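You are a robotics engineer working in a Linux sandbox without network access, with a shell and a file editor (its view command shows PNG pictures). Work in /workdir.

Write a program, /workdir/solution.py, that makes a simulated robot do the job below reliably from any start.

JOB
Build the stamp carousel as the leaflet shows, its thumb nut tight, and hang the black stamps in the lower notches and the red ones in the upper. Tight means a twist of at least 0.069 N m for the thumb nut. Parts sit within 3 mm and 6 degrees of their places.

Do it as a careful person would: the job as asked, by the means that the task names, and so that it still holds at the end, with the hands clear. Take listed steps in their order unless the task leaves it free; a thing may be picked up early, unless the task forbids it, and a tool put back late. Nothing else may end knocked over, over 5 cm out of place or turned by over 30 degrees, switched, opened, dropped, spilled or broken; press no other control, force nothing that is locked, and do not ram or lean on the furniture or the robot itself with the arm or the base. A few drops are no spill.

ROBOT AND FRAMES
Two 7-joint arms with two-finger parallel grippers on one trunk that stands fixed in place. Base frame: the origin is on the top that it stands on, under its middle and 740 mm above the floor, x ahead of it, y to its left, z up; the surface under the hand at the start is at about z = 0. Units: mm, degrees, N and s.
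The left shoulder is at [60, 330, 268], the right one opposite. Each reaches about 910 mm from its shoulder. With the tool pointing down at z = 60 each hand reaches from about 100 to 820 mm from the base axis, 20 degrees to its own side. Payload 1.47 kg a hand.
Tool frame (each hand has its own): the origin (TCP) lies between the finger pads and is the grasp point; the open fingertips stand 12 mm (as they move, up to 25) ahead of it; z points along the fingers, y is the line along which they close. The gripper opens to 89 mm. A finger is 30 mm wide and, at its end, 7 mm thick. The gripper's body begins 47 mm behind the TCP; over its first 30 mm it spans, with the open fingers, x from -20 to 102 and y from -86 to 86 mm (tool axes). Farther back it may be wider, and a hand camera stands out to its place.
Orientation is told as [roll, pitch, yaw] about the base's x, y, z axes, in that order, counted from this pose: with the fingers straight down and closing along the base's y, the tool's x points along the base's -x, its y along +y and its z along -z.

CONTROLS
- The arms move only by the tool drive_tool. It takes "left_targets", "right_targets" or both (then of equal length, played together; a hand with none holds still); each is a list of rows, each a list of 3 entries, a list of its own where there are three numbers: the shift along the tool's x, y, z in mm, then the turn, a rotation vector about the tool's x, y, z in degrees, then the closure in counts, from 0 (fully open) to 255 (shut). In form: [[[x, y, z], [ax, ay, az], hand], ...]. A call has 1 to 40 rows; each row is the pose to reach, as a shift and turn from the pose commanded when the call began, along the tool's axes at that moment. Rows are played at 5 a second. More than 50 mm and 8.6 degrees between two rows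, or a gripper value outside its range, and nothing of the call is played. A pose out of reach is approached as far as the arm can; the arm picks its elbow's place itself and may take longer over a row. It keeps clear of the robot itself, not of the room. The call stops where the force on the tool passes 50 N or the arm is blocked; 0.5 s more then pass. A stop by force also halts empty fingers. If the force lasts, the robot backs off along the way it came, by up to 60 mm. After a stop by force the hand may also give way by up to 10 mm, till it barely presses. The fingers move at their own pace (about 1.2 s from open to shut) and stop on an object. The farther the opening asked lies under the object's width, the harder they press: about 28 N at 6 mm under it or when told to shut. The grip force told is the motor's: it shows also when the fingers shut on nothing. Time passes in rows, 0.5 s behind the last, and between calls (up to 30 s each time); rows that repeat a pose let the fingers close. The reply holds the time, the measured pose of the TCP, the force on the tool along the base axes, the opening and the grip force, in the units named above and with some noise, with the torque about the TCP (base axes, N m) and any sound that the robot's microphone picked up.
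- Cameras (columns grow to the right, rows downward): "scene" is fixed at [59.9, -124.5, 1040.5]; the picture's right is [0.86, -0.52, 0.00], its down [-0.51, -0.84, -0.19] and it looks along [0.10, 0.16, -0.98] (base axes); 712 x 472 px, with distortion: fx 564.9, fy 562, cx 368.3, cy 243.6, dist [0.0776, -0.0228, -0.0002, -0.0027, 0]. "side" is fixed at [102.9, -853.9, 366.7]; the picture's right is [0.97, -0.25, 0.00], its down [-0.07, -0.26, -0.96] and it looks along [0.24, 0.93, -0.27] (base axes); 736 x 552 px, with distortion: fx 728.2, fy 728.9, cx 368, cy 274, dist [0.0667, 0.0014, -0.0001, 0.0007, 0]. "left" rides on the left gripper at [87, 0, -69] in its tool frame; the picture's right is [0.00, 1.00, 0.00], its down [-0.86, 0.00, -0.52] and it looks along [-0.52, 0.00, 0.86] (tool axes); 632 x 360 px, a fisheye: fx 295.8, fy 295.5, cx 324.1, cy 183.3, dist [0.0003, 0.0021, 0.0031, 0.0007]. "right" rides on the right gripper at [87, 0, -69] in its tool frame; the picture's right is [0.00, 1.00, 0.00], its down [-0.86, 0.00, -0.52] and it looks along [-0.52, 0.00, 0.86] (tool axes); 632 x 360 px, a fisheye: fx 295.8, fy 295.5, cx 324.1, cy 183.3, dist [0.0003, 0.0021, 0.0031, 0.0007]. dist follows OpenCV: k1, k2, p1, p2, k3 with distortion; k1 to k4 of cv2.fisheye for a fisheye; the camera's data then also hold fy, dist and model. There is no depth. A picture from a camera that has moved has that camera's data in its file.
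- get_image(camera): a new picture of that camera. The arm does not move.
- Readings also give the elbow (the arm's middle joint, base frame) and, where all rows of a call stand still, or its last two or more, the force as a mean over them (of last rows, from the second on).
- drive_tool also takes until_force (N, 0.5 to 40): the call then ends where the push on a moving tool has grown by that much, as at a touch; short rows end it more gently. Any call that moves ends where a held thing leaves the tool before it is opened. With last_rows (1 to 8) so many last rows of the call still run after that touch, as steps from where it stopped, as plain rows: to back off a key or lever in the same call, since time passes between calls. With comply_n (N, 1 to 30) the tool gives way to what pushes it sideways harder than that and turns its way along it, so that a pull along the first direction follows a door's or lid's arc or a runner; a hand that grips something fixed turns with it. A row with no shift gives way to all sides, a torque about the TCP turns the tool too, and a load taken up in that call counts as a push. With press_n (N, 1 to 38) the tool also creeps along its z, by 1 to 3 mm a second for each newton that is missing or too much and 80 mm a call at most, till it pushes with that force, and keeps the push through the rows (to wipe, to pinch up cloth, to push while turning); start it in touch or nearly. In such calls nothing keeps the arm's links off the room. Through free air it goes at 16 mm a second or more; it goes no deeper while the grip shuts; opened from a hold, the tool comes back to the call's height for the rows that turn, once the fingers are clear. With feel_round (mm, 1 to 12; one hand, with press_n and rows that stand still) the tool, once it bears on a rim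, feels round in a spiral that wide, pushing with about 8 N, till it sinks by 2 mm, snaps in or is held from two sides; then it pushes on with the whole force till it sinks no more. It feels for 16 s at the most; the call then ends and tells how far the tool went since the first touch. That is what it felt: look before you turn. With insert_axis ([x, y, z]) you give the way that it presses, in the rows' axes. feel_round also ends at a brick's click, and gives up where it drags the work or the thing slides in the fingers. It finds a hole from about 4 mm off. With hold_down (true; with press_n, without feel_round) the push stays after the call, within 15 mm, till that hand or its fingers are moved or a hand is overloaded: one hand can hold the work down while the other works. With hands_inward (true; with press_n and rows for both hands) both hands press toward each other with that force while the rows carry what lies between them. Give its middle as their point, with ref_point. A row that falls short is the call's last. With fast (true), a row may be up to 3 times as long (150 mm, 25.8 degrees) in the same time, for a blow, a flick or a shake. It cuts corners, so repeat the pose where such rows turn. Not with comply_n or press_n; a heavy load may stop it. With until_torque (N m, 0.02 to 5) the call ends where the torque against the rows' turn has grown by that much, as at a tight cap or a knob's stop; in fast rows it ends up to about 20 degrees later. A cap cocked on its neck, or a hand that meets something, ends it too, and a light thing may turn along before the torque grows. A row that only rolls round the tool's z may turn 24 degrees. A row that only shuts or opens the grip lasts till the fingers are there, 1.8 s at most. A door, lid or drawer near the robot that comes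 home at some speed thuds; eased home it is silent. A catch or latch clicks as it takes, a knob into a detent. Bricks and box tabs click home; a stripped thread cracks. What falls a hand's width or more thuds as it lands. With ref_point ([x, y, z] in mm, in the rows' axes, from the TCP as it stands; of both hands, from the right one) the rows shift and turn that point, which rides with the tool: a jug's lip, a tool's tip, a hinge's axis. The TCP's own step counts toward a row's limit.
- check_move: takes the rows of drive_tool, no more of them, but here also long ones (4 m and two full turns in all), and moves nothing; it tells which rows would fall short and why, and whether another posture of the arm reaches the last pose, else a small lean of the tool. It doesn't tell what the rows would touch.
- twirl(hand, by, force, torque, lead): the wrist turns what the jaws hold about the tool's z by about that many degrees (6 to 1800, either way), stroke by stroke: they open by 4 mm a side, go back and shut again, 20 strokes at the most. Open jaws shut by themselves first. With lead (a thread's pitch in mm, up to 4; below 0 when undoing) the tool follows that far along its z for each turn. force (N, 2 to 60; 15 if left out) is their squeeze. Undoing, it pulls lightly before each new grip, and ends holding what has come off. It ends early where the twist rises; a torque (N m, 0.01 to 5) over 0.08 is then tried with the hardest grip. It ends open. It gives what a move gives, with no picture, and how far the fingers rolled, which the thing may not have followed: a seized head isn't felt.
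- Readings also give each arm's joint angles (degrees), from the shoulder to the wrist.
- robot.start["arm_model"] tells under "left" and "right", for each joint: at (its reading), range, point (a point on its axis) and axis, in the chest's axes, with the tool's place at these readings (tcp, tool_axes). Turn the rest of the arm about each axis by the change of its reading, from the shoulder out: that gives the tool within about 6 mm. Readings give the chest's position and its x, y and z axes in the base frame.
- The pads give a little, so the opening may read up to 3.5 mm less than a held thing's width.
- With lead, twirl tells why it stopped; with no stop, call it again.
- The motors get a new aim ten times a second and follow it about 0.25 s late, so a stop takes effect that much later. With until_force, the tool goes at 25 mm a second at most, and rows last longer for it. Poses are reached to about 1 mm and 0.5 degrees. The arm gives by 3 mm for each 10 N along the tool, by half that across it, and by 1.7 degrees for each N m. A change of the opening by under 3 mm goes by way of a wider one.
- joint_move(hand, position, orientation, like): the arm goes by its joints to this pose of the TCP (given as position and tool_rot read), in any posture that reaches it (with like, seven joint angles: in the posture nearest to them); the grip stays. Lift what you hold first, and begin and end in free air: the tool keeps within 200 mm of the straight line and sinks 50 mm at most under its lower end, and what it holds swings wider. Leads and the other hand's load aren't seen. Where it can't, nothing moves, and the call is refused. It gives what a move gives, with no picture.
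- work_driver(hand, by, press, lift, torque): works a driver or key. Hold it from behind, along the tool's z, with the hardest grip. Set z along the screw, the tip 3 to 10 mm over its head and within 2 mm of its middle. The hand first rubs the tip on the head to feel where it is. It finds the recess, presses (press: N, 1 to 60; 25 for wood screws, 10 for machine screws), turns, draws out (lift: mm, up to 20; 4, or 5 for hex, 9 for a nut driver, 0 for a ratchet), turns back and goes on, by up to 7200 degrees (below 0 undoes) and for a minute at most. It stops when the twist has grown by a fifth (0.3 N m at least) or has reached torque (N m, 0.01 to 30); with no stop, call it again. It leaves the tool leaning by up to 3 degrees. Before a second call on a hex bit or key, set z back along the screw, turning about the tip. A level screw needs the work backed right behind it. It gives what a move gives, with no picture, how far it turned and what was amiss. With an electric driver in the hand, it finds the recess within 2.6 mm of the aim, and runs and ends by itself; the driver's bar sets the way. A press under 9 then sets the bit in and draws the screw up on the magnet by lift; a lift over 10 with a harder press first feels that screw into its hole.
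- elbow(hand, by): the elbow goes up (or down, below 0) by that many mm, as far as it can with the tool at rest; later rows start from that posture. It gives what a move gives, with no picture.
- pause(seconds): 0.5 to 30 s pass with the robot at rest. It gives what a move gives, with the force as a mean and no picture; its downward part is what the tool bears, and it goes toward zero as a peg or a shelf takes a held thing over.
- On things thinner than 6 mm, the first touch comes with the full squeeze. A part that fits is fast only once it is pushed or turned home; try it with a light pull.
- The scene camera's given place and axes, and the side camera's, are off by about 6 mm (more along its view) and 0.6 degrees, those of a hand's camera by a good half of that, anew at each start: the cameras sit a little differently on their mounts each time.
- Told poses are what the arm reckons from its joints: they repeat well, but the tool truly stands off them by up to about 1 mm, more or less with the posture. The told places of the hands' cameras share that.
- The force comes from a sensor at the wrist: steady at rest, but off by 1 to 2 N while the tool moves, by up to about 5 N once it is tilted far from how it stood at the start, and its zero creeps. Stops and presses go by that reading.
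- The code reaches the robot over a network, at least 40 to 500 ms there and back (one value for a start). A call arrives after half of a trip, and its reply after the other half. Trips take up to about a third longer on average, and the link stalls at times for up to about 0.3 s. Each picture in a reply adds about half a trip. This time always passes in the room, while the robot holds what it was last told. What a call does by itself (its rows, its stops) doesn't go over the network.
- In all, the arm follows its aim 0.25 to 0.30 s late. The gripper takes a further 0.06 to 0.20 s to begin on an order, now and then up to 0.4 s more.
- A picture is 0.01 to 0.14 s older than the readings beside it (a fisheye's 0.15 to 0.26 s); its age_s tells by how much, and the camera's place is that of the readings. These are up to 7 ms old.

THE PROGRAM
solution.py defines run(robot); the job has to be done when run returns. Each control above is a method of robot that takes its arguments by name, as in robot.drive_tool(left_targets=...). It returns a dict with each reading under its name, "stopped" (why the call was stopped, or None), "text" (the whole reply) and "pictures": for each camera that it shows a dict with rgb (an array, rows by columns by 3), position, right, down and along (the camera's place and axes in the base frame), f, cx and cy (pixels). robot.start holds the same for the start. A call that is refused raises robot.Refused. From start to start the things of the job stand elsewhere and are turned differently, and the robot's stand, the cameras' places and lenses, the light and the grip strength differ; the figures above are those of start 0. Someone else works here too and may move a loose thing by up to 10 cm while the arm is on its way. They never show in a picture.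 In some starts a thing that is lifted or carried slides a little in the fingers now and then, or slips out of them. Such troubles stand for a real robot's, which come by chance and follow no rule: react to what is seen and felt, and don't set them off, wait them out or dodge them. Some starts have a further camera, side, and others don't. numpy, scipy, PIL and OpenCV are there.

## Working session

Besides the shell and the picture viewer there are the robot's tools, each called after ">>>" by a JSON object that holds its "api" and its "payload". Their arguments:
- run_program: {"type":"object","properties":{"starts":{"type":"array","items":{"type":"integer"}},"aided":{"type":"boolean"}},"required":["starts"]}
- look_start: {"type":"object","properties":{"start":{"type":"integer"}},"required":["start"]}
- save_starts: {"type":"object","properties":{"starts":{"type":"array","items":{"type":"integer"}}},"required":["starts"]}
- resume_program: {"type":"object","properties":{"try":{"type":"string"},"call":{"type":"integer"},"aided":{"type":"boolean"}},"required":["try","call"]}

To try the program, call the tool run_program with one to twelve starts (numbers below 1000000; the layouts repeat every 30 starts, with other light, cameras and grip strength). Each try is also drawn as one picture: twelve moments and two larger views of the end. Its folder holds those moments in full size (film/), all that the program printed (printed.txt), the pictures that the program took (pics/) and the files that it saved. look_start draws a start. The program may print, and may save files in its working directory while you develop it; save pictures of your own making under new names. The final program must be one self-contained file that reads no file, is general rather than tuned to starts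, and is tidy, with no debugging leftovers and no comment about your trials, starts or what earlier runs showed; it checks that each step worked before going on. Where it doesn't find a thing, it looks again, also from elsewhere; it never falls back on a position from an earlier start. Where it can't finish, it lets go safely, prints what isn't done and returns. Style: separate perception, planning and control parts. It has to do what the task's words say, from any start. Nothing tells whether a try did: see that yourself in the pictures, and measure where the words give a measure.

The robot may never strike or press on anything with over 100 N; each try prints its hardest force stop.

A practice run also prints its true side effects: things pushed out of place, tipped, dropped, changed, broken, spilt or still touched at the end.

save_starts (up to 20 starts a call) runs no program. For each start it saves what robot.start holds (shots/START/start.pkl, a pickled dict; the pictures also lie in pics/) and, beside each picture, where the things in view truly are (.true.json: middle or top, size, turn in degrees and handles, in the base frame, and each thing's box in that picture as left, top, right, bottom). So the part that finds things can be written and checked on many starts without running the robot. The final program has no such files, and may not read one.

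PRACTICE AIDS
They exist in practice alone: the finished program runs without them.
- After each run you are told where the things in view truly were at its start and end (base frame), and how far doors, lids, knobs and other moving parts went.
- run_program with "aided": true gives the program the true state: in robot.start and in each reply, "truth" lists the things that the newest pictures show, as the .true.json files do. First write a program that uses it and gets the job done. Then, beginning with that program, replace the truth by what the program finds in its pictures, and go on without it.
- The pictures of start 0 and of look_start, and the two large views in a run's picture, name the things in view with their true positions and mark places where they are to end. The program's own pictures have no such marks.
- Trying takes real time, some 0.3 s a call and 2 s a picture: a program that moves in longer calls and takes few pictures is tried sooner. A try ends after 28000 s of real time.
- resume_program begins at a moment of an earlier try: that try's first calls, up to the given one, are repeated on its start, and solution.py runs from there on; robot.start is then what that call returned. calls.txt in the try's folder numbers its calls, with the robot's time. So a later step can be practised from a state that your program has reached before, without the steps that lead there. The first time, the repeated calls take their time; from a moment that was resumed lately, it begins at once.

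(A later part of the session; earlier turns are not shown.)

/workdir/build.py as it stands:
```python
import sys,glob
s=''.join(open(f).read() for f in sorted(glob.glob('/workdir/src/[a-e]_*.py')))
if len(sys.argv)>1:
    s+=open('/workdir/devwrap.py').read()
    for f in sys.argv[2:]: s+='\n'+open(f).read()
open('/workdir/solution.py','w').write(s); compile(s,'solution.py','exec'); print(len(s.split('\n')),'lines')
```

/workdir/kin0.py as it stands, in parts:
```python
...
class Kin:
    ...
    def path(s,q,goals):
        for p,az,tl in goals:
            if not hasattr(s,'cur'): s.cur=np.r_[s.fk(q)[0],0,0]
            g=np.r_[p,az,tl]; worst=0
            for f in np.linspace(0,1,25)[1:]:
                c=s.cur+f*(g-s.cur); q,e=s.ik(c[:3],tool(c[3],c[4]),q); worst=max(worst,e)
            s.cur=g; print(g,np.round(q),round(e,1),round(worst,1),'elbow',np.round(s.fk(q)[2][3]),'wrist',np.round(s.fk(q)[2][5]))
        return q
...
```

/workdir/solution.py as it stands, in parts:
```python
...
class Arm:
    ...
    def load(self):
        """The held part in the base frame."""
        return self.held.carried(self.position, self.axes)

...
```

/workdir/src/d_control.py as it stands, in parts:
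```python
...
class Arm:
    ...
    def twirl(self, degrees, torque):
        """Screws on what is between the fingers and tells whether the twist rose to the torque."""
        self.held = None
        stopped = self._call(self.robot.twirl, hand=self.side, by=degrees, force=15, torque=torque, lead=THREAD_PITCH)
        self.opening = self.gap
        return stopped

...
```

>>> {"api": "run_program", "payload": {"starts": [212,213,214,215,216,217,218,219,220,221,222,223]}}

```text
start 212: the program ran to its end; ended at 1235 s after 723 calls; force stops 0; side effects: none; picture: runs/037_start212/film.png
truly, at the start (base frame, mm): carousel foot middle [325.0, -11.0, 107.0], turned -89.0 degrees; spacer sleeve middle [413.0, 95.0, 41.0], turned -89.0 degrees; large notched disc middle [356.0, 234.0, 17.0], turned -89.0 degrees; black rubber stamp middle [252.0, -137.0, 41.0], turned -89.0 degrees; black rubber stamp middle [254.0, -257.0, 41.0], turned -89.0 degrees; black rubber stamp middle [328.0, -196.0, 41.0], turned -89.0 degrees; black rubber stamp middle [330.0, -316.0, 41.0], turned -89.0 degrees; black rubber stamp middle [402.0, -135.0, 41.0], turned -89.0 degrees; black rubber stamp middle [404.0, -255.0, 41.0], turned -89.0 degrees; spacer sleeve middle [225.0, 292.0, 41.0], turned -89.0 degrees; small notched disc middle [253.0, 118.0, 17.0], turned -89.0 degrees; red rubber stamp middle [253.0, -197.0, 41.0], turned -89.0 degrees; red rubber stamp middle [255.0, -317.0, 41.0], turned -89.0 degrees; red rubber stamp middle [327.0, -136.0, 41.0], turned -89.0 degrees; red rubber stamp middle [329.0, -256.0, 41.0], turned -89.0 degrees; thumb nut middle [226.0, 222.0, 26.0], turned -89.0 degrees
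truly, at the end (base frame, mm): carousel foot middle [326.0, -11.0, 107.0], turned -90.0 degrees; spacer sleeve middle [325.0, -11.0, 58.0], turned -88.0 degrees; large notched disc middle [326.0, -11.0, 100.0], turned -90.0 degrees; black rubber stamp middle [385.0, 23.0, 82.0], turned -59.0 degrees; black rubber stamp middle [266.0, -45.0, 82.0], turned 122.0 degrees; black rubber stamp middle [327.0, 57.0, 82.0], turned 8.0 degrees; black rubber stamp middle [325.0, -79.0, 82.0], turned -178.0 degrees; black rubber stamp middle [385.0, -44.0, 82.0], turned -118.0 degrees; black rubber stamp middle [267.0, 23.0, 82.0], turned 61.0 degrees; spacer sleeve middle [326.0, -11.0, 141.0], turned -76.0 degrees; small notched disc middle [326.0, -11.0, 183.0], turned -90.0 degrees; red rubber stamp middle [326.0, 26.0, 165.0], turned 10.0 degrees; red rubber stamp middle [327.0, -49.0, 165.0], turned -178.0 degrees; red rubber stamp middle [363.0, -11.0, 165.0], turned -89.0 degrees; red rubber stamp middle [289.0, -11.0, 165.0], turned 91.0 degrees; thumb nut middle [326.0, -11.0, 209.0], turned 170.0 degrees
The carousel is built and all ten stamps hang.

start 213: the program ran to its end; ended at 1392 s after 728 calls; force stops 0; side effects: none; picture: runs/037_start213/film.png
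truly, at the start (base frame, mm): carousel foot middle [286.0, -15.0, 107.0], turned -88.0 degrees; spacer sleeve middle [372.0, 93.0, 41.0], turned -88.0 degrees; large notched disc middle [312.0, 231.0, 17.0], turned -88.0 degrees; black rubber stamp middle [216.0, -143.0, 41.0], turned -88.0 degrees; black rubber stamp middle [220.0, -263.0, 41.0], turned -88.0 degrees; black rubber stamp middle [293.0, -200.0, 41.0], turned -88.0 degrees; black rubber stamp middle [298.0, -320.0, 41.0], turned -88.0 degrees; black rubber stamp middle [366.0, -137.0, 41.0], turned -88.0 degrees; black rubber stamp middle [370.0, -257.0, 41.0], turned -88.0 degrees; spacer sleeve middle [180.0, 286.0, 41.0], turned -88.0 degrees; small notched disc middle [211.0, 112.0, 17.0], turned -88.0 degrees; red rubber stamp middle [218.0, -203.0, 41.0], turned -88.0 degrees; red rubber stamp middle [223.0, -323.0, 41.0], turned -88.0 degrees; red rubber stamp middle [291.0, -140.0, 41.0], turned -88.0 degrees; red rubber stamp middle [295.0, -260.0, 41.0], turned -88.0 degrees; thumb nut middle [182.0, 216.0, 26.0], turned -88.0 degrees
truly, at the end (base frame, mm): carousel foot middle [286.0, -14.0, 107.0], turned -89.0 degrees; spacer sleeve middle [287.0, -14.0, 58.0], turned -89.0 degrees; large notched disc middle [286.0, -14.0, 100.0], turned -90.0 degrees; black rubber stamp middle [345.0, -48.0, 82.0], turned -117.0 degrees; black rubber stamp middle [227.0, 20.0, 82.0], turned 62.0 degrees; black rubber stamp middle [286.0, 54.0, 82.0], turned 3.0 degrees; black rubber stamp middle [286.0, -82.0, 82.0], turned -178.0 degrees; black rubber stamp middle [344.0, 20.0, 82.0], turned -58.0 degrees; black rubber stamp middle [227.0, -48.0, 82.0], turned 122.0 degrees; spacer sleeve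 middle [287.0, -14.0, 141.0], turned -44.0 degrees; small notched disc middle [286.0, -14.0, 183.0], turned -90.0 degrees; red rubber stamp middle [286.0, 22.0, 165.0], turned 2.0 degrees; red rubber stamp middle [286.0, -51.0, 165.0], turned -178.0 degrees; red rubber stamp middle [323.0, -15.0, 165.0], turned -89.0 degrees; red rubber stamp middle [248.0, -14.0, 165.0], turned 92.0 degrees; thumb nut middle [286.0, -14.0, 209.0], turned 174.0 degrees
The carousel is built and all ten stamps hang.

start 214: the program ran to its end; ended at 1291 s after 822 calls; force stops 0; side effects: none; picture: runs/037_start214/film.png
truly, at the start (base frame, mm): carousel foot middle [300.0, -19.0, 107.0], turned -87.0 degrees; spacer sleeve middle [384.0, 90.0, 41.0], turned -87.0 degrees; large notched disc middle [322.0, 227.0, 17.0], turned -87.0 degrees; black rubber stamp middle [231.0, -148.0, 41.0], turned -87.0 degrees; black rubber stamp middle [238.0, -268.0, 41.0], turned -87.0 degrees; black rubber stamp middle [309.0, -204.0, 41.0], turned -87.0 degrees; black rubber stamp middle [316.0, -324.0, 41.0], turned -87.0 degrees; black rubber stamp middle [381.0, -140.0, 41.0], turned -87.0 degrees; black rubber stamp middle [387.0, -260.0, 41.0], turned -87.0 degrees; spacer sleeve middle [189.0, 280.0, 41.0], turned -87.0 degrees; small notched disc middle [223.0, 107.0, 17.0], turned -87.0 degrees; red rubber stamp middle [234.0, -208.0, 41.0], turned -87.0 degrees; red rubber stamp middle [241.0, -328.0, 41.0], turned -87.0 degrees; red rubber stamp middle [306.0, -144.0, 41.0], turned -87.0 degrees; red rubber stamp middle [312.0, -264.0, 41.0], turned -87.0 degrees; thumb nut middle [193.0, 210.0, 26.0], turned -87.0 degrees
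truly, at the end (base frame, mm): carousel foot middle [301.0, -19.0, 107.0], turned -88.0 degrees; spacer sleeve middle [301.0, -19.0, 58.0], turned -88.0 degrees; large notched disc middle [301.0, -19.0, 100.0], turned -89.0 degrees; black rubber stamp middle [359.0, 16.0, 82.0], turned -55.0 degrees; black rubber stamp middle [244.0, -55.0, 82.0], turned 129.0 degrees; black rubber stamp middle [300.0, 49.0, 82.0], turned 12.0 degrees; black rubber stamp middle [304.0, -87.0, 82.0], turned -175.0 degrees; black rubber stamp middle [362.0, -51.0, 82.0], turned -115.0 degrees; black rubber stamp middle [241.0, 14.0, 82.0], turned 70.0 degrees; small notched disc middle [301.0, -19.0, 183.0], turned -89.0 degrees; red rubber stamp middle [301.0, 18.0, 165.0], turned 5.0 degrees; red rubber stamp middle [302.0, -57.0, 165.0], turned -175.0 degrees; red rubber stamp middle [338.0, -19.0, 165.0], turned -86.0 degrees; red rubber stamp middle [265.0, -20.0, 165.0], turned 80.0 degrees; thumb nut middle [301.0, -19.0, 209.0], turned 173.0 degrees
Setback: the small disc slipped out of the fingers.
Setback: the black stamp slipped out of the fingers.
The carousel is built and all ten stamps hang.

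start 215: the program ran to its end; ended at 1529 s after 941 calls; force stops 0; side effects: none; picture: runs/037_start215/film.png
truly, at the start (base frame, mm): carousel foot middle [287.0, -15.0, 107.0], turned -90.0 degrees; spacer sleeve middle [377.0, 90.0, 41.0], turned -90.0 degrees; large notched disc middle [322.0, 230.0, 17.0], turned -90.0 degrees; black rubber stamp middle [212.0, -140.0, 41.0], turned -90.0 degrees; black rubber stamp middle [212.0, -260.0, 41.0], turned -90.0 degrees; black rubber stamp middle [287.0, -200.0, 41.0], turned -90.0 degrees; black rubber stamp middle [287.0, -320.0, 41.0], turned -90.0 degrees; black rubber stamp middle [362.0, -140.0, 41.0], turned -90.0 degrees; black rubber stamp middle [362.0, -260.0, 41.0], turned -90.0 degrees; spacer sleeve middle [192.0, 290.0, 41.0], turned -90.0 degrees; small notched disc middle [217.0, 115.0, 17.0], turned -90.0 degrees; red rubber stamp middle [212.0, -200.0, 41.0], turned -90.0 degrees; red rubber stamp middle [212.0, -320.0, 41.0], turned -90.0 degrees; red rubber stamp middle [287.0, -140.0, 41.0], turned -90.0 degrees; red rubber stamp middle [287.0, -260.0, 41.0], turned -90.0 degrees; thumb nut middle [192.0, 220.0, 26.0], turned -90.0 degrees
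truly, at the end (base frame, mm): carousel foot middle [287.0, -14.0, 107.0], turned -90.0 degrees; spacer sleeve middle [288.0, -14.0, 58.0], turned -89.0 degrees; large notched disc middle [287.0, -14.0, 100.0], turned -90.0 degrees; black rubber stamp middle [346.0, -48.0, 82.0], turned -121.0 degrees; black rubber stamp middle [288.0, 54.0, 82.0], turned -1.0 degrees; black rubber stamp middle [287.0, -83.0, 82.0], turned -131.0 degrees; black rubber stamp middle [228.0, -47.0, 82.0], turned 120.0 degrees; black rubber stamp middle [346.0, 19.0, 82.0], turned -5.0 degrees; black rubber stamp middle [229.0, 21.0, 82.0], turned 60.0 degrees; spacer sleeve middle [287.0, -14.0, 141.0], turned -76.0 degrees; small notched disc middle [287.0, -14.0, 183.0], turned -90.0 degrees; red rubber stamp middle [288.0, 23.0, 165.0], turned 0.0 degrees; red rubber stamp middle [287.0, -52.0, 165.0], turned -170.0 degrees; red rubber stamp middle [325.0, -14.0, 165.0], turned -91.0 degrees; red rubber stamp middle [250.0, -14.0, 165.0], turned 90.0 degrees; thumb nut middle [287.0, -14.0, 209.0], turned 168.0 degrees
Setback: the black stamp is not where it was.
Setback: the black stamp slipped out of the fingers.
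The carousel is built and all ten stamps hang.

start 216: the program ran to its end; ended at 1441 s after 774 calls; force stops 0; side effects: none; picture: runs/037_start216/film.png
truly, at the start (base frame, mm): carousel foot middle [297.0, -15.0, 107.0], turned -90.0 degrees; spacer sleeve middle [388.0, 89.0, 41.0], turned -90.0 degrees; large notched disc middle [334.0, 229.0, 17.0], turned -90.0 degrees; black rubber stamp middle [222.0, -140.0, 41.0], turned -90.0 degrees; black rubber stamp middle [221.0, -260.0, 41.0], turned -90.0 degrees; black rubber stamp middle [297.0, -200.0, 41.0], turned -90.0 degrees; black rubber stamp middle [296.0, -320.0, 41.0], turned -90.0 degrees; black rubber stamp middle [372.0, -141.0, 41.0], turned -90.0 degrees; black rubber stamp middle [371.0, -261.0, 41.0], turned -90.0 degrees; spacer sleeve middle [204.0, 290.0, 41.0], turned -90.0 degrees; small notched disc middle [228.0, 115.0, 17.0], turned -90.0 degrees; red rubber stamp middle [222.0, -200.0, 41.0], turned -90.0 degrees; red rubber stamp middle [221.0, -320.0, 41.0], turned -90.0 degrees; red rubber stamp middle [297.0, -140.0, 41.0], turned -90.0 degrees; red rubber stamp middle [296.0, -260.0, 41.0], turned -90.0 degrees; thumb nut middle [203.0, 220.0, 26.0], turned -90.0 degrees
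truly, at the end (base frame, mm): carousel foot middle [298.0, -15.0, 107.0], turned -91.0 degrees; spacer sleeve middle [298.0, -14.0, 58.0], turned -88.0 degrees; large notched disc middle [298.0, -15.0, 100.0], turned -90.0 degrees; black rubber stamp middle [356.0, 19.0, 82.0], turned -60.0 degrees; black rubber stamp middle [239.0, -49.0, 82.0], turned 120.0 degrees; black rubber stamp middle [298.0, 54.0, 82.0], turned 0.0 degrees; black rubber stamp middle [298.0, -84.0, 82.0], turned 180.0 degrees; black rubber stamp middle [358.0, -49.0, 82.0], turned -121.0 degrees; black rubber stamp middle [239.0, 19.0, 82.0], turned 53.0 degrees; spacer sleeve middle [298.0, -15.0, 141.0], turned -88.0 degrees; small notched disc middle [298.0, -15.0, 183.0], turned -90.0 degrees; red rubber stamp middle [298.0, 21.0, 165.0], turned -8.0 degrees; red rubber stamp middle [298.0, -53.0, 165.0], turned -180.0 degrees; red rubber stamp middle [335.0, -15.0, 165.0], turned -91.0 degrees; red rubber stamp middle [261.0, -15.0, 165.0], turned 75.0 degrees; thumb nut middle [298.0, -15.0, 209.0], turned 171.0 degrees
Setback: the thumb nut slipped out of the fingers.
The carousel is built and all ten stamps hang.

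start 217: the program ran to its end; ended at 1395 s after 1032 calls; force stops 0; side effects: none; picture: runs/037_start217/film.png
truly, at the start (base frame, mm): carousel foot middle [315.0, -19.0, 107.0], turned -90.0 degrees; spacer sleeve middle [405.0, 86.0, 41.0], turned -90.0 degrees; large notched disc middle [351.0, 226.0, 17.0], turned -90.0 degrees; black rubber stamp middle [239.0, -143.0, 41.0], turned -90.0 degrees; black rubber stamp middle [239.0, -263.0, 41.0], turned -90.0 degrees; black rubber stamp middle [314.0, -204.0, 41.0], turned -90.0 degrees; black rubber stamp middle [314.0, -324.0, 41.0], turned -90.0 degrees; black rubber stamp middle [389.0, -144.0, 41.0], turned -90.0 degrees; black rubber stamp middle [389.0, -264.0, 41.0], turned -90.0 degrees; spacer sleeve middle [221.0, 287.0, 41.0], turned -90.0 degrees; small notched disc middle [245.0, 111.0, 17.0], turned -90.0 degrees; red rubber stamp middle [239.0, -203.0, 41.0], turned -90.0 degrees; red rubber stamp middle [239.0, -323.0, 41.0], turned -90.0 degrees; red rubber stamp middle [314.0, -144.0, 41.0], turned -90.0 degrees; red rubber stamp middle [314.0, -264.0, 41.0], turned -90.0 degrees; thumb nut middle [221.0, 217.0, 26.0], turned -90.0 degrees
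truly, at the end (base frame, mm): carousel foot middle [316.0, -18.0, 107.0], turned -91.0 degrees; spacer sleeve middle [316.0, -17.0, 58.0], turned -90.0 degrees; large notched disc middle [316.0, -18.0, 100.0], turned -92.0 degrees; black rubber stamp middle [376.0, 14.0, 82.0], turned -63.0 degrees; black rubber stamp middle [256.0, -50.0, 82.0], turned 118.0 degrees; black rubber stamp middle [318.0, 51.0, 82.0], turned -2.0 degrees; black rubber stamp middle [315.0, -85.0, 82.0], turned 178.0 degrees; black rubber stamp middle [374.0, -54.0, 82.0], turned -122.0 degrees; black rubber stamp middle [258.0, 18.0, 82.0], turned 59.0 degrees; spacer sleeve middle [316.0, -17.0, 141.0], turned -80.0 degrees; small notched disc middle [316.0, -18.0, 183.0], turned -91.0 degrees; red rubber stamp middle [318.0, 20.0, 165.0], turned -2.0 degrees; red rubber stamp middle [315.0, -55.0, 165.0], turned 123.0 degrees; red rubber stamp middle [354.0, -18.0, 165.0], turned -92.0 degrees; red rubber stamp middle [278.0, -16.0, 165.0], turned 88.0 degrees; thumb nut middle [316.0, -18.0, 209.0], turned -119.0 degrees
Setback: the thumb nut is not where it was.
Setback: the right hand did not get where it was sent.
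Setback: the red stamp slipped out of the fingers.
The carousel is built and all ten stamps hang.

start 218: the program ran to its end; ended at 1134 s after 732 calls; force stops 0; side effects: none; picture: runs/037_start218/film.png
truly, at the start (base frame, mm): carousel foot middle [285.0, -17.0, 107.0], turned -88.0 degrees; spacer sleeve middle [371.0, 91.0, 41.0], turned -88.0 degrees; large notched disc middle [311.0, 229.0, 17.0], turned -88.0 degrees; black rubber stamp middle [214.0, -145.0, 41.0], turned -88.0 degrees; black rubber stamp middle [219.0, -265.0, 41.0], turned -88.0 degrees; black rubber stamp middle [292.0, -202.0, 41.0], turned -88.0 degrees; black rubber stamp middle [296.0, -322.0, 41.0], turned -88.0 degrees; black rubber stamp middle [364.0, -139.0, 41.0], turned -88.0 degrees; black rubber stamp middle [369.0, -259.0, 41.0], turned -88.0 degrees; spacer sleeve middle [178.0, 284.0, 41.0], turned -88.0 degrees; small notched disc middle [210.0, 110.0, 17.0], turned -88.0 degrees; red rubber stamp middle [217.0, -205.0, 41.0], turned -88.0 degrees; red rubber stamp middle [221.0, -325.0, 41.0], turned -88.0 degrees; red rubber stamp middle [289.0, -142.0, 41.0], turned -88.0 degrees; red rubber stamp middle [294.0, -262.0, 41.0], turned -88.0 degrees; thumb nut middle [181.0, 214.0, 26.0], turned -88.0 degrees
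truly, at the end (base frame, mm): carousel foot middle [285.0, -17.0, 107.0], turned -89.0 degrees; spacer sleeve middle [285.0, -17.0, 58.0], turned -89.0 degrees; large notched disc middle [285.0, -17.0, 100.0], turned -90.0 degrees; black rubber stamp middle [345.0, -51.0, 82.0], turned -117.0 degrees; black rubber stamp middle [226.0, 15.0, 82.0], turned 63.0 degrees; black rubber stamp middle [284.0, 50.0, 82.0], turned 3.0 degrees; black rubber stamp middle [287.0, -85.0, 82.0], turned -177.0 degrees; black rubber stamp middle [343.0, 17.0, 82.0], turned -57.0 degrees; black rubber stamp middle [226.0, -51.0, 82.0], turned 123.0 degrees; spacer sleeve middle [285.0, -16.0, 141.0], turned -44.0 degrees; small notched disc middle [285.0, -17.0, 183.0], turned -90.0 degrees; red rubber stamp middle [285.0, 20.0, 165.0], turned 2.0 degrees; red rubber stamp middle [285.0, -54.0, 165.0], turned -177.0 degrees; red rubber stamp middle [323.0, -16.0, 165.0], turned -87.0 degrees; red rubber stamp middle [248.0, -17.0, 165.0], turned 78.0 degrees; thumb nut middle [285.0, -17.0, 209.0], turned 170.0 degrees
The carousel is built and all ten stamps hang.

start 219: the program ran to its end; ended at 1388 s after 823 calls; force stops 0; side effects: none; picture: runs/037_start219/film.png
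truly, at the start (base frame, mm): carousel foot middle [318.0, -11.0, 107.0], turned -88.0 degrees; spacer sleeve middle [404.0, 97.0, 41.0], turned -88.0 degrees; large notched disc middle [345.0, 235.0, 17.0], turned -88.0 degrees; black rubber stamp middle [247.0, -138.0, 41.0], turned -88.0 degrees; black rubber stamp middle [251.0, -258.0, 41.0], turned -88.0 degrees; black rubber stamp middle [324.0, -196.0, 41.0], turned -88.0 degrees; black rubber stamp middle [328.0, -316.0, 41.0], turned -88.0 degrees; black rubber stamp middle [397.0, -133.0, 41.0], turned -88.0 degrees; black rubber stamp middle [401.0, -253.0, 41.0], turned -88.0 degrees; spacer sleeve middle [213.0, 291.0, 41.0], turned -88.0 degrees; small notched disc middle [244.0, 117.0, 17.0], turned -88.0 degrees; red rubber stamp middle [249.0, -198.0, 41.0], turned -88.0 degrees; red rubber stamp middle [253.0, -318.0, 41.0], turned -88.0 degrees; red rubber stamp middle [322.0, -136.0, 41.0], turned -88.0 degrees; red rubber stamp middle [326.0, -256.0, 41.0], turned -88.0 degrees; thumb nut middle [215.0, 221.0, 26.0], turned -88.0 degrees
truly, at the end (base frame, mm): carousel foot middle [319.0, -10.0, 107.0], turned -89.0 degrees; spacer sleeve middle [319.0, -10.0, 58.0], turned -88.0 degrees; large notched disc middle [319.0, -10.0, 100.0], turned -90.0 degrees; black rubber stamp middle [378.0, 24.0, 82.0], turned -57.0 degrees; black rubber stamp middle [261.0, -45.0, 82.0], turned 123.0 degrees; black rubber stamp middle [319.0, 57.0, 82.0], turned 3.0 degrees; black rubber stamp middle [320.0, -78.0, 82.0], turned -178.0 degrees; black rubber stamp middle [378.0, -44.0, 82.0], turned -118.0 degrees; black rubber stamp middle [259.0, 22.0, 82.0], turned 63.0 degrees; spacer sleeve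 middle [319.0, -11.0, 141.0], turned -75.0 degrees; small notched disc middle [318.0, -11.0, 183.0], turned -89.0 degrees; red rubber stamp middle [318.0, 28.0, 165.0], turned 14.0 degrees; red rubber stamp middle [320.0, -48.0, 165.0], turned -177.0 degrees; red rubber stamp middle [357.0, -11.0, 165.0], turned -87.0 degrees; red rubber stamp middle [282.0, -11.0, 165.0], turned 78.0 degrees; thumb nut middle [319.0, -10.0, 209.0], turned 172.0 degrees
Setback: the sleeve slipped out of the fingers.
Setback: the red stamp slipped out of the fingers.
The carousel is built and all ten stamps hang.

start 220: the program ran to its end; ended at 2052 s after 1260 calls; force stops 0; side effects: none; picture: runs/037_start220/film.png
truly, at the start (base frame, mm): carousel foot middle [290.0, -18.0, 107.0], turned -89.0 degrees; spacer sleeve middle [377.0, 89.0, 41.0], turned -89.0 degrees; large notched disc middle [318.0, 228.0, 17.0], turned -89.0 degrees; black rubber stamp middle [218.0, -145.0, 41.0], turned -89.0 degrees; black rubber stamp middle [221.0, -265.0, 41.0], turned -89.0 degrees; black rubber stamp middle [294.0, -203.0, 41.0], turned -89.0 degrees; black rubber stamp middle [297.0, -323.0, 41.0], turned -89.0 degrees; black rubber stamp middle [368.0, -141.0, 41.0], turned -89.0 degrees; black rubber stamp middle [371.0, -261.0, 41.0], turned -89.0 degrees; spacer sleeve middle [187.0, 285.0, 41.0], turned -89.0 degrees; small notched disc middle [216.0, 110.0, 17.0], turned -89.0 degrees; red rubber stamp middle [219.0, -205.0, 41.0], turned -89.0 degrees; red rubber stamp middle [222.0, -325.0, 41.0], turned -89.0 degrees; red rubber stamp middle [293.0, -143.0, 41.0], turned -89.0 degrees; red rubber stamp middle [296.0, -263.0, 41.0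], turned -89.0 degrees; thumb nut middle [189.0, 215.0, 26.0], turned -89.0 degrees
truly, at the end (base frame, mm): carousel foot middle [291.0, -16.0, 107.0], turned -90.0 degrees; spacer sleeve middle [291.0, -16.0, 58.0], turned -90.0 degrees; large notched disc middle [291.0, -16.0, 100.0], turned -91.0 degrees; black rubber stamp middle [351.0, 18.0, 82.0], turned -59.0 degrees; black rubber stamp middle [232.0, -50.0, 82.0], turned 129.0 degrees; black rubber stamp middle [293.0, 52.0, 82.0], turned 1.0 degrees; black rubber stamp middle [291.0, -84.0, 82.0], turned -174.0 degrees; black rubber stamp middle [350.0, -51.0, 82.0], turned -119.0 degrees; black rubber stamp middle [233.0, 18.0, 82.0], turned 61.0 degrees; spacer sleeve middle [291.0, -16.0, 141.0], turned -59.0 degrees; small notched disc middle [291.0, -16.0, 183.0], turned -91.0 degrees; red rubber stamp middle [292.0, 21.0, 165.0], turned 1.0 degrees; red rubber stamp middle [292.0, -53.0, 165.0], turned -179.0 degrees; red rubber stamp middle [329.0, -17.0, 165.0], turned -89.0 degrees; red rubber stamp middle [254.0, -15.0, 165.0], turned 90.0 degrees; thumb nut middle [291.0, -16.0, 209.0], turned -95.0 degrees
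Setback: the small disc slipped out of the fingers.
Setback: the thumb nut is not where it was.
Setback: the thumb nut slipped out of the fingers.
Setback: the thumb nut slipped out of the fingers.
Setback: the black stamp slipped out of the fingers.
Setback: the black stamp slipped out of the fingers.
The carousel is built and all ten stamps hang.

start 221: the program ran to its end; ended at 1209 s after 774 calls; force stops 0; side effects: none; picture: runs/037_start221/film.png
truly, at the start (base frame, mm): carousel foot middle [300.0, -15.0, 107.0], turned -90.0 degrees; spacer sleeve middle [390.0, 90.0, 41.0], turned -90.0 degrees; large notched disc middle [335.0, 230.0, 17.0], turned -90.0 degrees; black rubber stamp middle [225.0, -140.0, 41.0], turned -90.0 degrees; black rubber stamp middle [225.0, -260.0, 41.0], turned -90.0 degrees; black rubber stamp middle [300.0, -200.0, 41.0], turned -90.0 degrees; black rubber stamp middle [300.0, -320.0, 41.0], turned -90.0 degrees; black rubber stamp middle [375.0, -140.0, 41.0], turned -90.0 degrees; black rubber stamp middle [375.0, -260.0, 41.0], turned -90.0 degrees; spacer sleeve middle [205.0, 290.0, 41.0], turned -90.0 degrees; small notched disc middle [230.0, 115.0, 17.0], turned -90.0 degrees; red rubber stamp middle [225.0, -200.0, 41.0], turned -90.0 degrees; red rubber stamp middle [225.0, -320.0, 41.0], turned -90.0 degrees; red rubber stamp middle [300.0, -140.0, 41.0], turned -90.0 degrees; red rubber stamp middle [300.0, -260.0, 41.0], turned -90.0 degrees; thumb nut middle [205.0, 220.0, 26.0], turned -90.0 degrees
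truly, at the end (base frame, mm): carousel foot middle [301.0, -15.0, 107.0], turned -91.0 degrees; spacer sleeve middle [302.0, -14.0, 58.0], turned -89.0 degrees; large notched disc middle [301.0, -15.0, 100.0], turned -91.0 degrees; black rubber stamp middle [361.0, 19.0, 82.0], turned -60.0 degrees; black rubber stamp middle [242.0, -47.0, 82.0], turned 120.0 degrees; black rubber stamp middle [302.0, 54.0, 82.0], turned 33.0 degrees; black rubber stamp middle [300.0, -83.0, 82.0], turned 179.0 degrees; black rubber stamp middle [360.0, -51.0, 82.0], turned -121.0 degrees; black rubber stamp middle [242.0, 20.0, 82.0], turned 68.0 degrees; spacer sleeve middle [301.0, -15.0, 141.0], turned -77.0 degrees; small notched disc middle [302.0, -14.0, 183.0], turned -91.0 degrees; red rubber stamp middle [302.0, 23.0, 165.0], turned -1.0 degrees; red rubber stamp middle [300.0, -53.0, 165.0], turned 179.0 degrees; red rubber stamp middle [339.0, -15.0, 165.0], turned -92.0 degrees; red rubber stamp middle [265.0, -14.0, 165.0], turned 89.0 degrees; thumb nut middle [301.0, -15.0, 209.0], turned 171.0 degrees
Setback: the black stamp slipped out of the fingers.
The carousel is built and all ten stamps hang.

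start 222: the program ran to its end; ended at 1242 s after 718 calls; force stops 0; side effects: none; picture: runs/037_start222/film.png
truly, at the start (base frame, mm): carousel foot middle [300.0, -15.0, 107.0], turned -90.0 degrees; spacer sleeve middle [390.0, 90.0, 41.0], turned -90.0 degrees; large notched disc middle [335.0, 230.0, 17.0], turned -90.0 degrees; black rubber stamp middle [225.0, -140.0, 41.0], turned -90.0 degrees; black rubber stamp middle [225.0, -260.0, 41.0], turned -90.0 degrees; black rubber stamp middle [300.0, -200.0, 41.0], turned -90.0 degrees; black rubber stamp middle [300.0, -320.0, 41.0], turned -90.0 degrees; black rubber stamp middle [375.0, -140.0, 41.0], turned -90.0 degrees; black rubber stamp middle [375.0, -260.0, 41.0], turned -90.0 degrees; spacer sleeve middle [205.0, 290.0, 41.0], turned -90.0 degrees; small notched disc middle [230.0, 115.0, 17.0], turned -90.0 degrees; red rubber stamp middle [225.0, -200.0, 41.0], turned -90.0 degrees; red rubber stamp middle [225.0, -320.0, 41.0], turned -90.0 degrees; red rubber stamp middle [300.0, -140.0, 41.0], turned -90.0 degrees; red rubber stamp middle [300.0, -260.0, 41.0], turned -90.0 degrees; thumb nut middle [205.0, 220.0, 26.0], turned -90.0 degrees
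truly, at the end (base frame, mm): carousel foot middle [300.0, -12.0, 107.0], turned -93.0 degrees; spacer sleeve middle [300.0, -13.0, 58.0], turned -90.0 degrees; large notched disc middle [300.0, -12.0, 100.0], turned -93.0 degrees; black rubber stamp middle [357.0, -49.0, 82.0], turned -124.0 degrees; black rubber stamp middle [240.0, -43.0, 82.0], turned 116.0 degrees; black rubber stamp middle [305.0, 56.0, 82.0], turned -3.0 degrees; black rubber stamp middle [296.0, -79.0, 82.0], turned 177.0 degrees; black rubber stamp middle [361.0, 19.0, 82.0], turned -63.0 degrees; black rubber stamp middle [243.0, 25.0, 82.0], turned 57.0 degrees; spacer sleeve middle [301.0, -12.0, 141.0], turned -79.0 degrees; small notched disc middle [300.0, -12.0, 183.0], turned -93.0 degrees; red rubber stamp middle [302.0, 26.0, 165.0], turned -3.0 degrees; red rubber stamp middle [298.0, -49.0, 165.0], turned 177.0 degrees; red rubber stamp middle [337.0, -14.0, 165.0], turned -93.0 degrees; red rubber stamp middle [263.0, -9.0, 165.0], turned 86.0 degrees; thumb nut middle [300.0, -12.0, 209.0], turned 168.0 degrees
The carousel is built and all ten stamps hang.

start 223: the program ran to its end; ended at 1315 s after 836 calls; force stops 0; side effects: none; picture: runs/037_start223/film.png
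truly, at the start (base frame, mm): carousel foot middle [280.0, -21.0, 107.0], turned -88.0 degrees; spacer sleeve middle [367.0, 86.0, 41.0], turned -88.0 degrees; large notched disc middle [308.0, 224.0, 17.0], turned -88.0 degrees; black rubber stamp middle [209.0, -149.0, 41.0], turned -88.0 degrees; black rubber stamp middle [212.0, -269.0, 41.0], turned -88.0 degrees; black rubber stamp middle [286.0, -206.0, 41.0], turned -88.0 degrees; black rubber stamp middle [289.0, -326.0, 41.0], turned -88.0 degrees; black rubber stamp middle [359.0, -144.0, 41.0], turned -88.0 degrees; black rubber stamp middle [362.0, -264.0, 41.0], turned -88.0 degrees; spacer sleeve middle [176.0, 281.0, 41.0], turned -88.0 degrees; small notched disc middle [206.0, 106.0, 17.0], turned -88.0 degrees; red rubber stamp middle [211.0, -209.0, 41.0], turned -88.0 degrees; red rubber stamp middle [214.0, -329.0, 41.0], turned -88.0 degrees; red rubber stamp middle [284.0, -146.0, 41.0], turned -88.0 degrees; red rubber stamp middle [287.0, -266.0, 41.0], turned -88.0 degrees; thumb nut middle [178.0, 211.0, 26.0], turned -88.0 degrees
truly, at the end (base frame, mm): carousel foot middle [281.0, -20.0, 107.0], turned -89.0 degrees; spacer sleeve middle [281.0, -20.0, 58.0], turned -89.0 degrees; large notched disc middle [281.0, -20.0, 100.0], turned -91.0 degrees; black rubber stamp middle [341.0, 13.0, 82.0], turned -51.0 degrees; black rubber stamp middle [222.0, -53.0, 82.0], turned 136.0 degrees; black rubber stamp middle [282.0, 48.0, 82.0], turned 0.0 degrees; black rubber stamp middle [280.0, -88.0, 82.0], turned -178.0 degrees; black rubber stamp middle [340.0, -54.0, 82.0], turned -119.0 degrees; black rubber stamp middle [223.0, 14.0, 82.0], turned 61.0 degrees; spacer sleeve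 middle [281.0, -20.0, 141.0], turned -43.0 degrees; small notched disc middle [281.0, -20.0, 183.0], turned -91.0 degrees; red rubber stamp middle [282.0, 18.0, 165.0], turned 1.0 degrees; red rubber stamp middle [281.0, -57.0, 165.0], turned -179.0 degrees; red rubber stamp middle [319.0, -20.0, 165.0], turned -89.0 degrees; red rubber stamp middle [244.0, -19.0, 165.0], turned 102.0 degrees; thumb nut middle [281.0, -20.0, 209.0], turned 168.0 degrees
Setback: the black stamp slipped out of the fingers.
The carousel is built and all ten stamps hang.
```

```bash
cd /workdir; python3 - <<'EOF'
import json,glob,os,itertools
for s in (217,220):
    calls=[l.split() for l in open(f'runs/037_start{s}/calls.txt')]
    t=max(i for i,c in enumerate(calls) if c[3]=='twirl')
    print(s,' '.join(f"{c[0]}:{c[3][0]}:{float(c[1])-float(p[1]):.1f}" for p,c in zip(calls[t-1:],calls[t:t+26])))
calls=[l.split() for l in open('runs/037_start217/calls.txt')]
imgs=[c for c in calls if c[3]=='get_image']
fs=sorted([f for f in glob.glob('runs/037_start217/pics/*.json') if not os.path.basename(f).startswith('000_')],key=lambda f:int(os.path.basename(f).split('_')[0]))
prev=0
for c,f in zip(imgs,fs):
    p=json.load(open(f))['position']; n=int(c[0]); s=''.join(k+(str(m) if (m:=len(list(g)))>1 else '') for k,g in itertools.groupby(x[3][0] for x in calls[prev:n-1])); prev=n
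    if 230<n<620 and len(s)>3: print(n,c[1],os.path.basename(f)[:-5],[round(x) for x in p],s[-70:])
EOF
```

```text
217 561:t:16.9 562:d:1.4 563:d:2.8 564:p:1.1 565:g:0.0 566:d:0.9 567:d:2.3 568:p:1.1 569:d:1.4 570:d:1.4 571:d:1.4 572:d:1.4 573:d:1.4 574:d:1.4 575:d:1.4 576:d:1.4 577:d:1.4 578:d:2.3 579:d:1.2 580:c:0.0 581:d:1.2 582:d:1.8 583:j:1.5 584:c:0.0 585:d:2.1 586:p:1.0
220 615:t:16.8 616:d:1.6 617:d:3.1 618:p:1.1 619:g:0.2 620:d:1.1 621:d:1.9 622:p:1.2 623:d:1.5 624:d:1.5 625:d:1.6 626:d:1.5 627:d:1.5 628:d:1.5 629:d:1.7 630:d:1.5 631:d:1.5 632:d:1.6 633:d:2.1 634:d:1.3 635:c:0.2 636:d:1.3 637:d:1.9 638:j:1.5 639:c:0.2 640:d:2.1
241 346.9 276_right [330, 59, 362] cdj5cdp
254 362.6 290_right [291, 165, 222] cdjcd3p
267 377.4 304_right [245, 284, 374] pdcd2jcdp
282 402.3 320_right [329, 60, 362] cdjcdp
310 429.0 352_right [289, 356, 374] cdc3jcd3pdc5d2jcdp
324 441.4 366_right [330, 59, 362] c4djcdp
341 458.1 388_right [213, 203, 200] cdc4jcd3p
420 491.4 468_right [348, 303, 374] d3c57d4c2d2jcdp
434 506.6 483_right [329, 60, 362] c4djcdp
447 522.0 497_right [398, 235, 234] cdjcd3p
477 551.3 528_right [349, 302, 373] d3c9d4cd2jcdp
491 567.5 542_right [330, 60, 361] c4djcdp
504 583.4 556_right [394, 183, 222] cdjcd3p
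517 601.2 569_right [346, 60, 345] d3cdp
534 617.4 587_right [328, 59, 362] cd2jcdp
547 634.1 600_right [345, 62, 356] cdjcd3p
553 710.9 607_right [345, 62, 316] dtd2p
559 788.2 614_right [344, 62, 312] dtd2p
565 811.3 620_right [345, 62, 308] dtd2p
587 839.4 643_right [330, 60, 362] d2pd11cd2jcdp
600 855.7 656_right [486, -144, 236] cdjcd3p
613 868.9 670_right [499, -132, 179] d3cdp
```

```bash
cd /workdir && cat > solution.py <<'EOF'
def run(robot):
    s = robot.start
    print(s['stopped'], s['right_position'], s['right_tool_rot'], 'F', s['right_contact_force'], 'T', s['right_torque'], 'gap', s['right_finger_gap'])
    print(s['text'][s['text'].index('chest axes'):][70:500])
    for _ in range(3):
        r = robot.pause(seconds=2)
        print('T', r['right_torque'], 'F', r['right_contact_force'])
EOF
```

```text
(no output)
```

>>> {"api": "resume_program", "payload": {"try": "037_start217", "call": 577}}

```text
start 217: the program ran to its end; ended at 837 s after 3 calls; force stops 0; side effects: sc knob is still touched; picture: runs/038_start217/film.png
truly, at the start (base frame, mm): carousel foot middle [315.0, -19.0, 107.0], turned -90.0 degrees; spacer sleeve middle [405.0, 86.0, 41.0], turned -90.0 degrees; large notched disc middle [351.0, 226.0, 17.0], turned -90.0 degrees; black rubber stamp middle [239.0, -143.0, 41.0], turned -90.0 degrees; black rubber stamp middle [239.0, -263.0, 41.0], turned -90.0 degrees; black rubber stamp middle [314.0, -204.0, 41.0], turned -90.0 degrees; black rubber stamp middle [314.0, -324.0, 41.0], turned -90.0 degrees; black rubber stamp middle [389.0, -144.0, 41.0], turned -90.0 degrees; black rubber stamp middle [389.0, -264.0, 41.0], turned -90.0 degrees; spacer sleeve middle [221.0, 287.0, 41.0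], turned -90.0 degrees; small notched disc middle [245.0, 111.0, 17.0], turned -90.0 degrees; red rubber stamp middle [239.0, -203.0, 41.0], turned -90.0 degrees; red rubber stamp middle [239.0, -323.0, 41.0], turned -90.0 degrees; red rubber stamp middle [314.0, -144.0, 41.0], turned -90.0 degrees; red rubber stamp middle [314.0, -264.0, 41.0], turned -90.0 degrees; thumb nut middle [221.0, 217.0, 26.0], turned -90.0 degrees
truly, at the end (base frame, mm): carousel foot middle [316.0, -18.0, 107.0], turned -91.0 degrees; spacer sleeve middle [316.0, -18.0, 58.0], turned -90.0 degrees; large notched disc middle [316.0, -18.0, 100.0], turned -91.0 degrees; black rubber stamp middle [240.0, -143.0, 41.0], turned -90.0 degrees; black rubber stamp middle [239.0, -263.0, 41.0], turned -90.0 degrees; black rubber stamp middle [314.0, -204.0, 41.0], turned -90.0 degrees; black rubber stamp middle [314.0, -324.0, 41.0], turned -90.0 degrees; black rubber stamp middle [390.0, -144.0, 41.0], turned -90.0 degrees; black rubber stamp middle [389.0, -264.0, 41.0], turned -90.0 degrees; spacer sleeve middle [316.0, -18.0, 141.0], turned -79.0 degrees; small notched disc middle [316.0, -18.0, 183.0], turned -91.0 degrees; red rubber stamp middle [239.0, -203.0, 41.0], turned -90.0 degrees; red rubber stamp middle [239.0, -323.0, 41.0], turned -90.0 degrees; red rubber stamp middle [315.0, -144.0, 41.0], turned -90.0 degrees; red rubber stamp middle [314.0, -264.0, 41.0], turned -90.0 degrees; thumb nut middle [316.0, -18.0, 209.0], turned -118.0 degrees
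None [316.9, -18.2, 239.2] [-2.4, 0.4, -131.4] F [-0.8, -1.5, 7.9] T [0.04, -0.04, 0.14] gap 31.2

T [0.11, -0.01, 0.06] F [-0.8, -1.8, 7.6]
T [0.05, 0.01, 0.06] F [-0.6, -1.3, 7.8]
T [0.06, 0.01, 0.05] F [-0.6, -1.3, 7.6]
```

>>> {"api": "resume_program", "payload": {"try": "037_start220", "call": 632}}

```text
start 220: the program ran to its end; ended at 1131 s after 3 calls; force stops 0; side effects: sc knob is still touched; picture: runs/039_start220/film.png
truly, at the start (base frame, mm): carousel foot middle [290.0, -18.0, 107.0], turned -89.0 degrees; spacer sleeve middle [377.0, 89.0, 41.0], turned -89.0 degrees; large notched disc middle [318.0, 228.0, 17.0], turned -89.0 degrees; black rubber stamp middle [218.0, -145.0, 41.0], turned -89.0 degrees; black rubber stamp middle [221.0, -265.0, 41.0], turned -89.0 degrees; black rubber stamp middle [294.0, -203.0, 41.0], turned -89.0 degrees; black rubber stamp middle [297.0, -323.0, 41.0], turned -89.0 degrees; black rubber stamp middle [368.0, -141.0, 41.0], turned -89.0 degrees; black rubber stamp middle [371.0, -261.0, 41.0], turned -89.0 degrees; spacer sleeve middle [187.0, 285.0, 41.0], turned -89.0 degrees; small notched disc middle [216.0, 110.0, 17.0], turned -89.0 degrees; red rubber stamp middle [219.0, -205.0, 41.0], turned -89.0 degrees; red rubber stamp middle [222.0, -325.0, 41.0], turned -89.0 degrees; red rubber stamp middle [293.0, -143.0, 41.0], turned -89.0 degrees; red rubber stamp middle [296.0, -263.0, 41.0], turned -89.0 degrees; thumb nut middle [189.0, 215.0, 26.0], turned -89.0 degrees
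truly, at the end (base frame, mm): carousel foot middle [291.0, -16.0, 107.0], turned -90.0 degrees; spacer sleeve middle [291.0, -16.0, 58.0], turned -90.0 degrees; large notched disc middle [291.0, -16.0, 100.0], turned -91.0 degrees; black rubber stamp middle [218.0, -144.0, 41.0], turned -89.0 degrees; black rubber stamp middle [221.0, -264.0, 41.0], turned -89.0 degrees; black rubber stamp middle [294.0, -203.0, 41.0], turned -89.0 degrees; black rubber stamp middle [297.0, -322.0, 41.0], turned -89.0 degrees; black rubber stamp middle [368.0, -141.0, 41.0], turned -89.0 degrees; black rubber stamp middle [371.0, -261.0, 41.0], turned -89.0 degrees; spacer sleeve middle [291.0, -16.0, 141.0], turned -59.0 degrees; small notched disc middle [291.0, -16.0, 183.0], turned -91.0 degrees; red rubber stamp middle [219.0, -204.0, 41.0], turned -89.0 degrees; red rubber stamp middle [222.0, -324.0, 41.0], turned -89.0 degrees; red rubber stamp middle [293.0, -143.0, 41.0], turned -89.0 degrees; red rubber stamp middle [296.0, -263.0, 41.0], turned -89.0 degrees; thumb nut middle [291.0, -16.0, 209.0], turned -95.0 degrees
None [289.8, -17.4, 237.8] [0.0, 0.4, -134.4] F [-2.9, -1.0, 9.2] T [-0.07, 0.2, 0.15] gap 31.3

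T [-0.09, 0.22, 0.06] F [-2.4, -0.4, 8.8]
T [-0.07, 0.22, 0.05] F [-2.2, -0.5, 9.0]
T [-0.06, 0.21, 0.04] F [-2.0, -0.2, 8.8]
```

>>> {"api": "resume_program", "payload": {"try": "037_start217", "call": 296}}

```text
start 217: the program ran to its end; ended at 426 s after 3 calls; force stops 0; side effects: none; picture: runs/040_start217/film.png
truly, at the start (base frame, mm): carousel foot middle [315.0, -19.0, 107.0], turned -90.0 degrees; spacer sleeve middle [405.0, 86.0, 41.0], turned -90.0 degrees; large notched disc middle [351.0, 226.0, 17.0], turned -90.0 degrees; black rubber stamp middle [239.0, -143.0, 41.0], turned -90.0 degrees; black rubber stamp middle [239.0, -263.0, 41.0], turned -90.0 degrees; black rubber stamp middle [314.0, -204.0, 41.0], turned -90.0 degrees; black rubber stamp middle [314.0, -324.0, 41.0], turned -90.0 degrees; black rubber stamp middle [389.0, -144.0, 41.0], turned -90.0 degrees; black rubber stamp middle [389.0, -264.0, 41.0], turned -90.0 degrees; spacer sleeve middle [221.0, 287.0, 41.0], turned -90.0 degrees; small notched disc middle [245.0, 111.0, 17.0], turned -90.0 degrees; red rubber stamp middle [239.0, -203.0, 41.0], turned -90.0 degrees; red rubber stamp middle [239.0, -323.0, 41.0], turned -90.0 degrees; red rubber stamp middle [314.0, -144.0, 41.0], turned -90.0 degrees; red rubber stamp middle [314.0, -264.0, 41.0], turned -90.0 degrees; thumb nut middle [221.0, 217.0, 26.0], turned -90.0 degrees
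truly, at the end (base frame, mm): carousel foot middle [315.0, -19.0, 107.0], turned -90.0 degrees; spacer sleeve middle [315.0, -18.0, 59.0], turned -89.0 degrees; large notched disc middle [316.0, -19.0, 100.0], turned -90.0 degrees; black rubber stamp middle [240.0, -144.0, 41.0], turned -90.0 degrees; black rubber stamp middle [239.0, -264.0, 41.0], turned -90.0 degrees; black rubber stamp middle [314.0, -204.0, 41.0], turned -90.0 degrees; black rubber stamp middle [314.0, -324.0, 41.0], turned -90.0 degrees; black rubber stamp middle [389.0, -144.0, 41.0], turned -90.0 degrees; black rubber stamp middle [389.0, -264.0, 41.0], turned -90.0 degrees; spacer sleeve middle [316.0, -19.0, 142.0], turned -78.0 degrees; small notched disc middle [316.0, -19.0, 183.0], turned -90.0 degrees; red rubber stamp middle [239.0, -204.0, 41.0], turned -90.0 degrees; red rubber stamp middle [239.0, -324.0, 41.0], turned -90.0 degrees; red rubber stamp middle [314.0, -144.0, 41.0], turned -90.0 degrees; red rubber stamp middle [314.0, -264.0, 41.0], turned -90.0 degrees; thumb nut middle [264.0, 286.0, 24.0], turned -2.0 degrees
None [264.8, 288.3, 148.3] [0.1, 0.0, -123.7] F [0.2, 0.1, -0.2] T [-0.02, 0.0, 0.01] gap 52.0

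T [-0.02, 0.03, 0.0] F [0.4, 0.1, 0.1]
T [-0.06, 0.05, 0.0] F [0.5, 0.3, 0.1]
T [-0.07, 0.0, 0.0] F [0.2, 0.4, -0.4]
```

```bash
cd /workdir && python3 build.py && cmp solution.py tmp/solution_037.py && cmp solution.py runs/037_start212/solution.py && echo "restored: same file as in run 037"
```

```text
2054 lines
restored: same file as in run 037
```

```bash
cd /workdir && cat > solution.py <<'EOF'
def run(robot):
    def state(tag):
        t = {x['name']: x['yaw'] for x in robot.get_image(camera='right')['truth']}
        nut, foot = t.get('thumb nut'), t.get('carousel foot')
        print(tag, 'nut', nut, 'foot', foot, 'large', t.get('large notched disc'))
    state('start')
    robot.drive_tool(right_targets=[[[0, 0, 0], [0, 0, 0], 105]] * 3)
    for torque in (0.07, 0.1, 0.13, 0.2):
        r = robot.twirl(hand='right', by=40, force=30, torque=torque, lead=1.25)
        print(torque, (r['stopped'] or 'no stop')[:45], r.get('fingers rolled'))
        state('  after')
EOF
```

```text
(no output)
```

>>> {"api": "resume_program", "payload": {"try": "037_start217", "call": 577, "aided": true}}

```text
start 217: the program ran to its end; ended at 883 s after 10 calls; force stops 0; side effects: none; picture: runs/041_start217/film.png
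truly, at the start (base frame, mm): carousel foot middle [315.0, -19.0, 107.0], turned -90.0 degrees; spacer sleeve middle [405.0, 86.0, 41.0], turned -90.0 degrees; large notched disc middle [351.0, 226.0, 17.0], turned -90.0 degrees; black rubber stamp middle [239.0, -143.0, 41.0], turned -90.0 degrees; black rubber stamp middle [239.0, -263.0, 41.0], turned -90.0 degrees; black rubber stamp middle [314.0, -204.0, 41.0], turned -90.0 degrees; black rubber stamp middle [314.0, -324.0, 41.0], turned -90.0 degrees; black rubber stamp middle [389.0, -144.0, 41.0], turned -90.0 degrees; black rubber stamp middle [389.0, -264.0, 41.0], turned -90.0 degrees; spacer sleeve middle [221.0, 287.0, 41.0], turned -90.0 degrees; small notched disc middle [245.0, 111.0, 17.0], turned -90.0 degrees; red rubber stamp middle [239.0, -203.0, 41.0], turned -90.0 degrees; red rubber stamp middle [239.0, -323.0, 41.0], turned -90.0 degrees; red rubber stamp middle [314.0, -144.0, 41.0], turned -90.0 degrees; red rubber stamp middle [314.0, -264.0, 41.0], turned -90.0 degrees; thumb nut middle [221.0, 217.0, 26.0], turned -90.0 degrees
truly, at the end (base frame, mm): carousel foot middle [315.0, -18.0, 107.0], turned -91.0 degrees; spacer sleeve middle [315.0, -18.0, 58.0], turned -90.0 degrees; large notched disc middle [316.0, -18.0, 100.0], turned -91.0 degrees; black rubber stamp middle [240.0, -143.0, 41.0], turned -90.0 degrees; black rubber stamp middle [239.0, -263.0, 41.0], turned -90.0 degrees; black rubber stamp middle [314.0, -204.0, 41.0], turned -90.0 degrees; black rubber stamp middle [314.0, -324.0, 41.0], turned -90.0 degrees; black rubber stamp middle [390.0, -144.0, 41.0], turned -90.0 degrees; black rubber stamp middle [389.0, -264.0, 41.0], turned -90.0 degrees; spacer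 sleeve middle [316.0, -18.0, 141.0], turned -79.0 degrees; small notched disc middle [316.0, -18.0, 183.0], turned -91.0 degrees; red rubber stamp middle [239.0, -203.0, 41.0], turned -90.0 degrees; red rubber stamp middle [239.0, -323.0, 41.0], turned -90.0 degrees; red rubber stamp middle [315.0, -144.0, 41.0], turned -90.0 degrees; red rubber stamp middle [314.0, -264.0, 41.0], turned -90.0 degrees; thumb nut middle [315.0, -18.0, 209.0], turned -122.0 degrees
start nut -118.0 foot -91.0 large -91.0
0.07 the twist at the wrist rose to the torque ask 0.0
  after nut -119.0 foot -91.0 large -91.0
0.1 the twist at the wrist rose to the torque ask 0.0
  after nut -120.0 foot -91.0 large -91.0
0.13 the twist at the wrist rose to the torque ask 0.0
  after nut -121.0 foot -91.0 large -91.0
0.2 the twist at the wrist rose to the torque ask 0.0
  after nut -122.0 foot -91.0 large -91.0
```

```bash
cd /workdir && cp solution.py tmp/probe_twist.py; python3 build.py && cmp solution.py runs/037_start212/solution.py && echo "restored: same file as in run 037"
```

```text
2054 lines
restored: same file as in run 037
```

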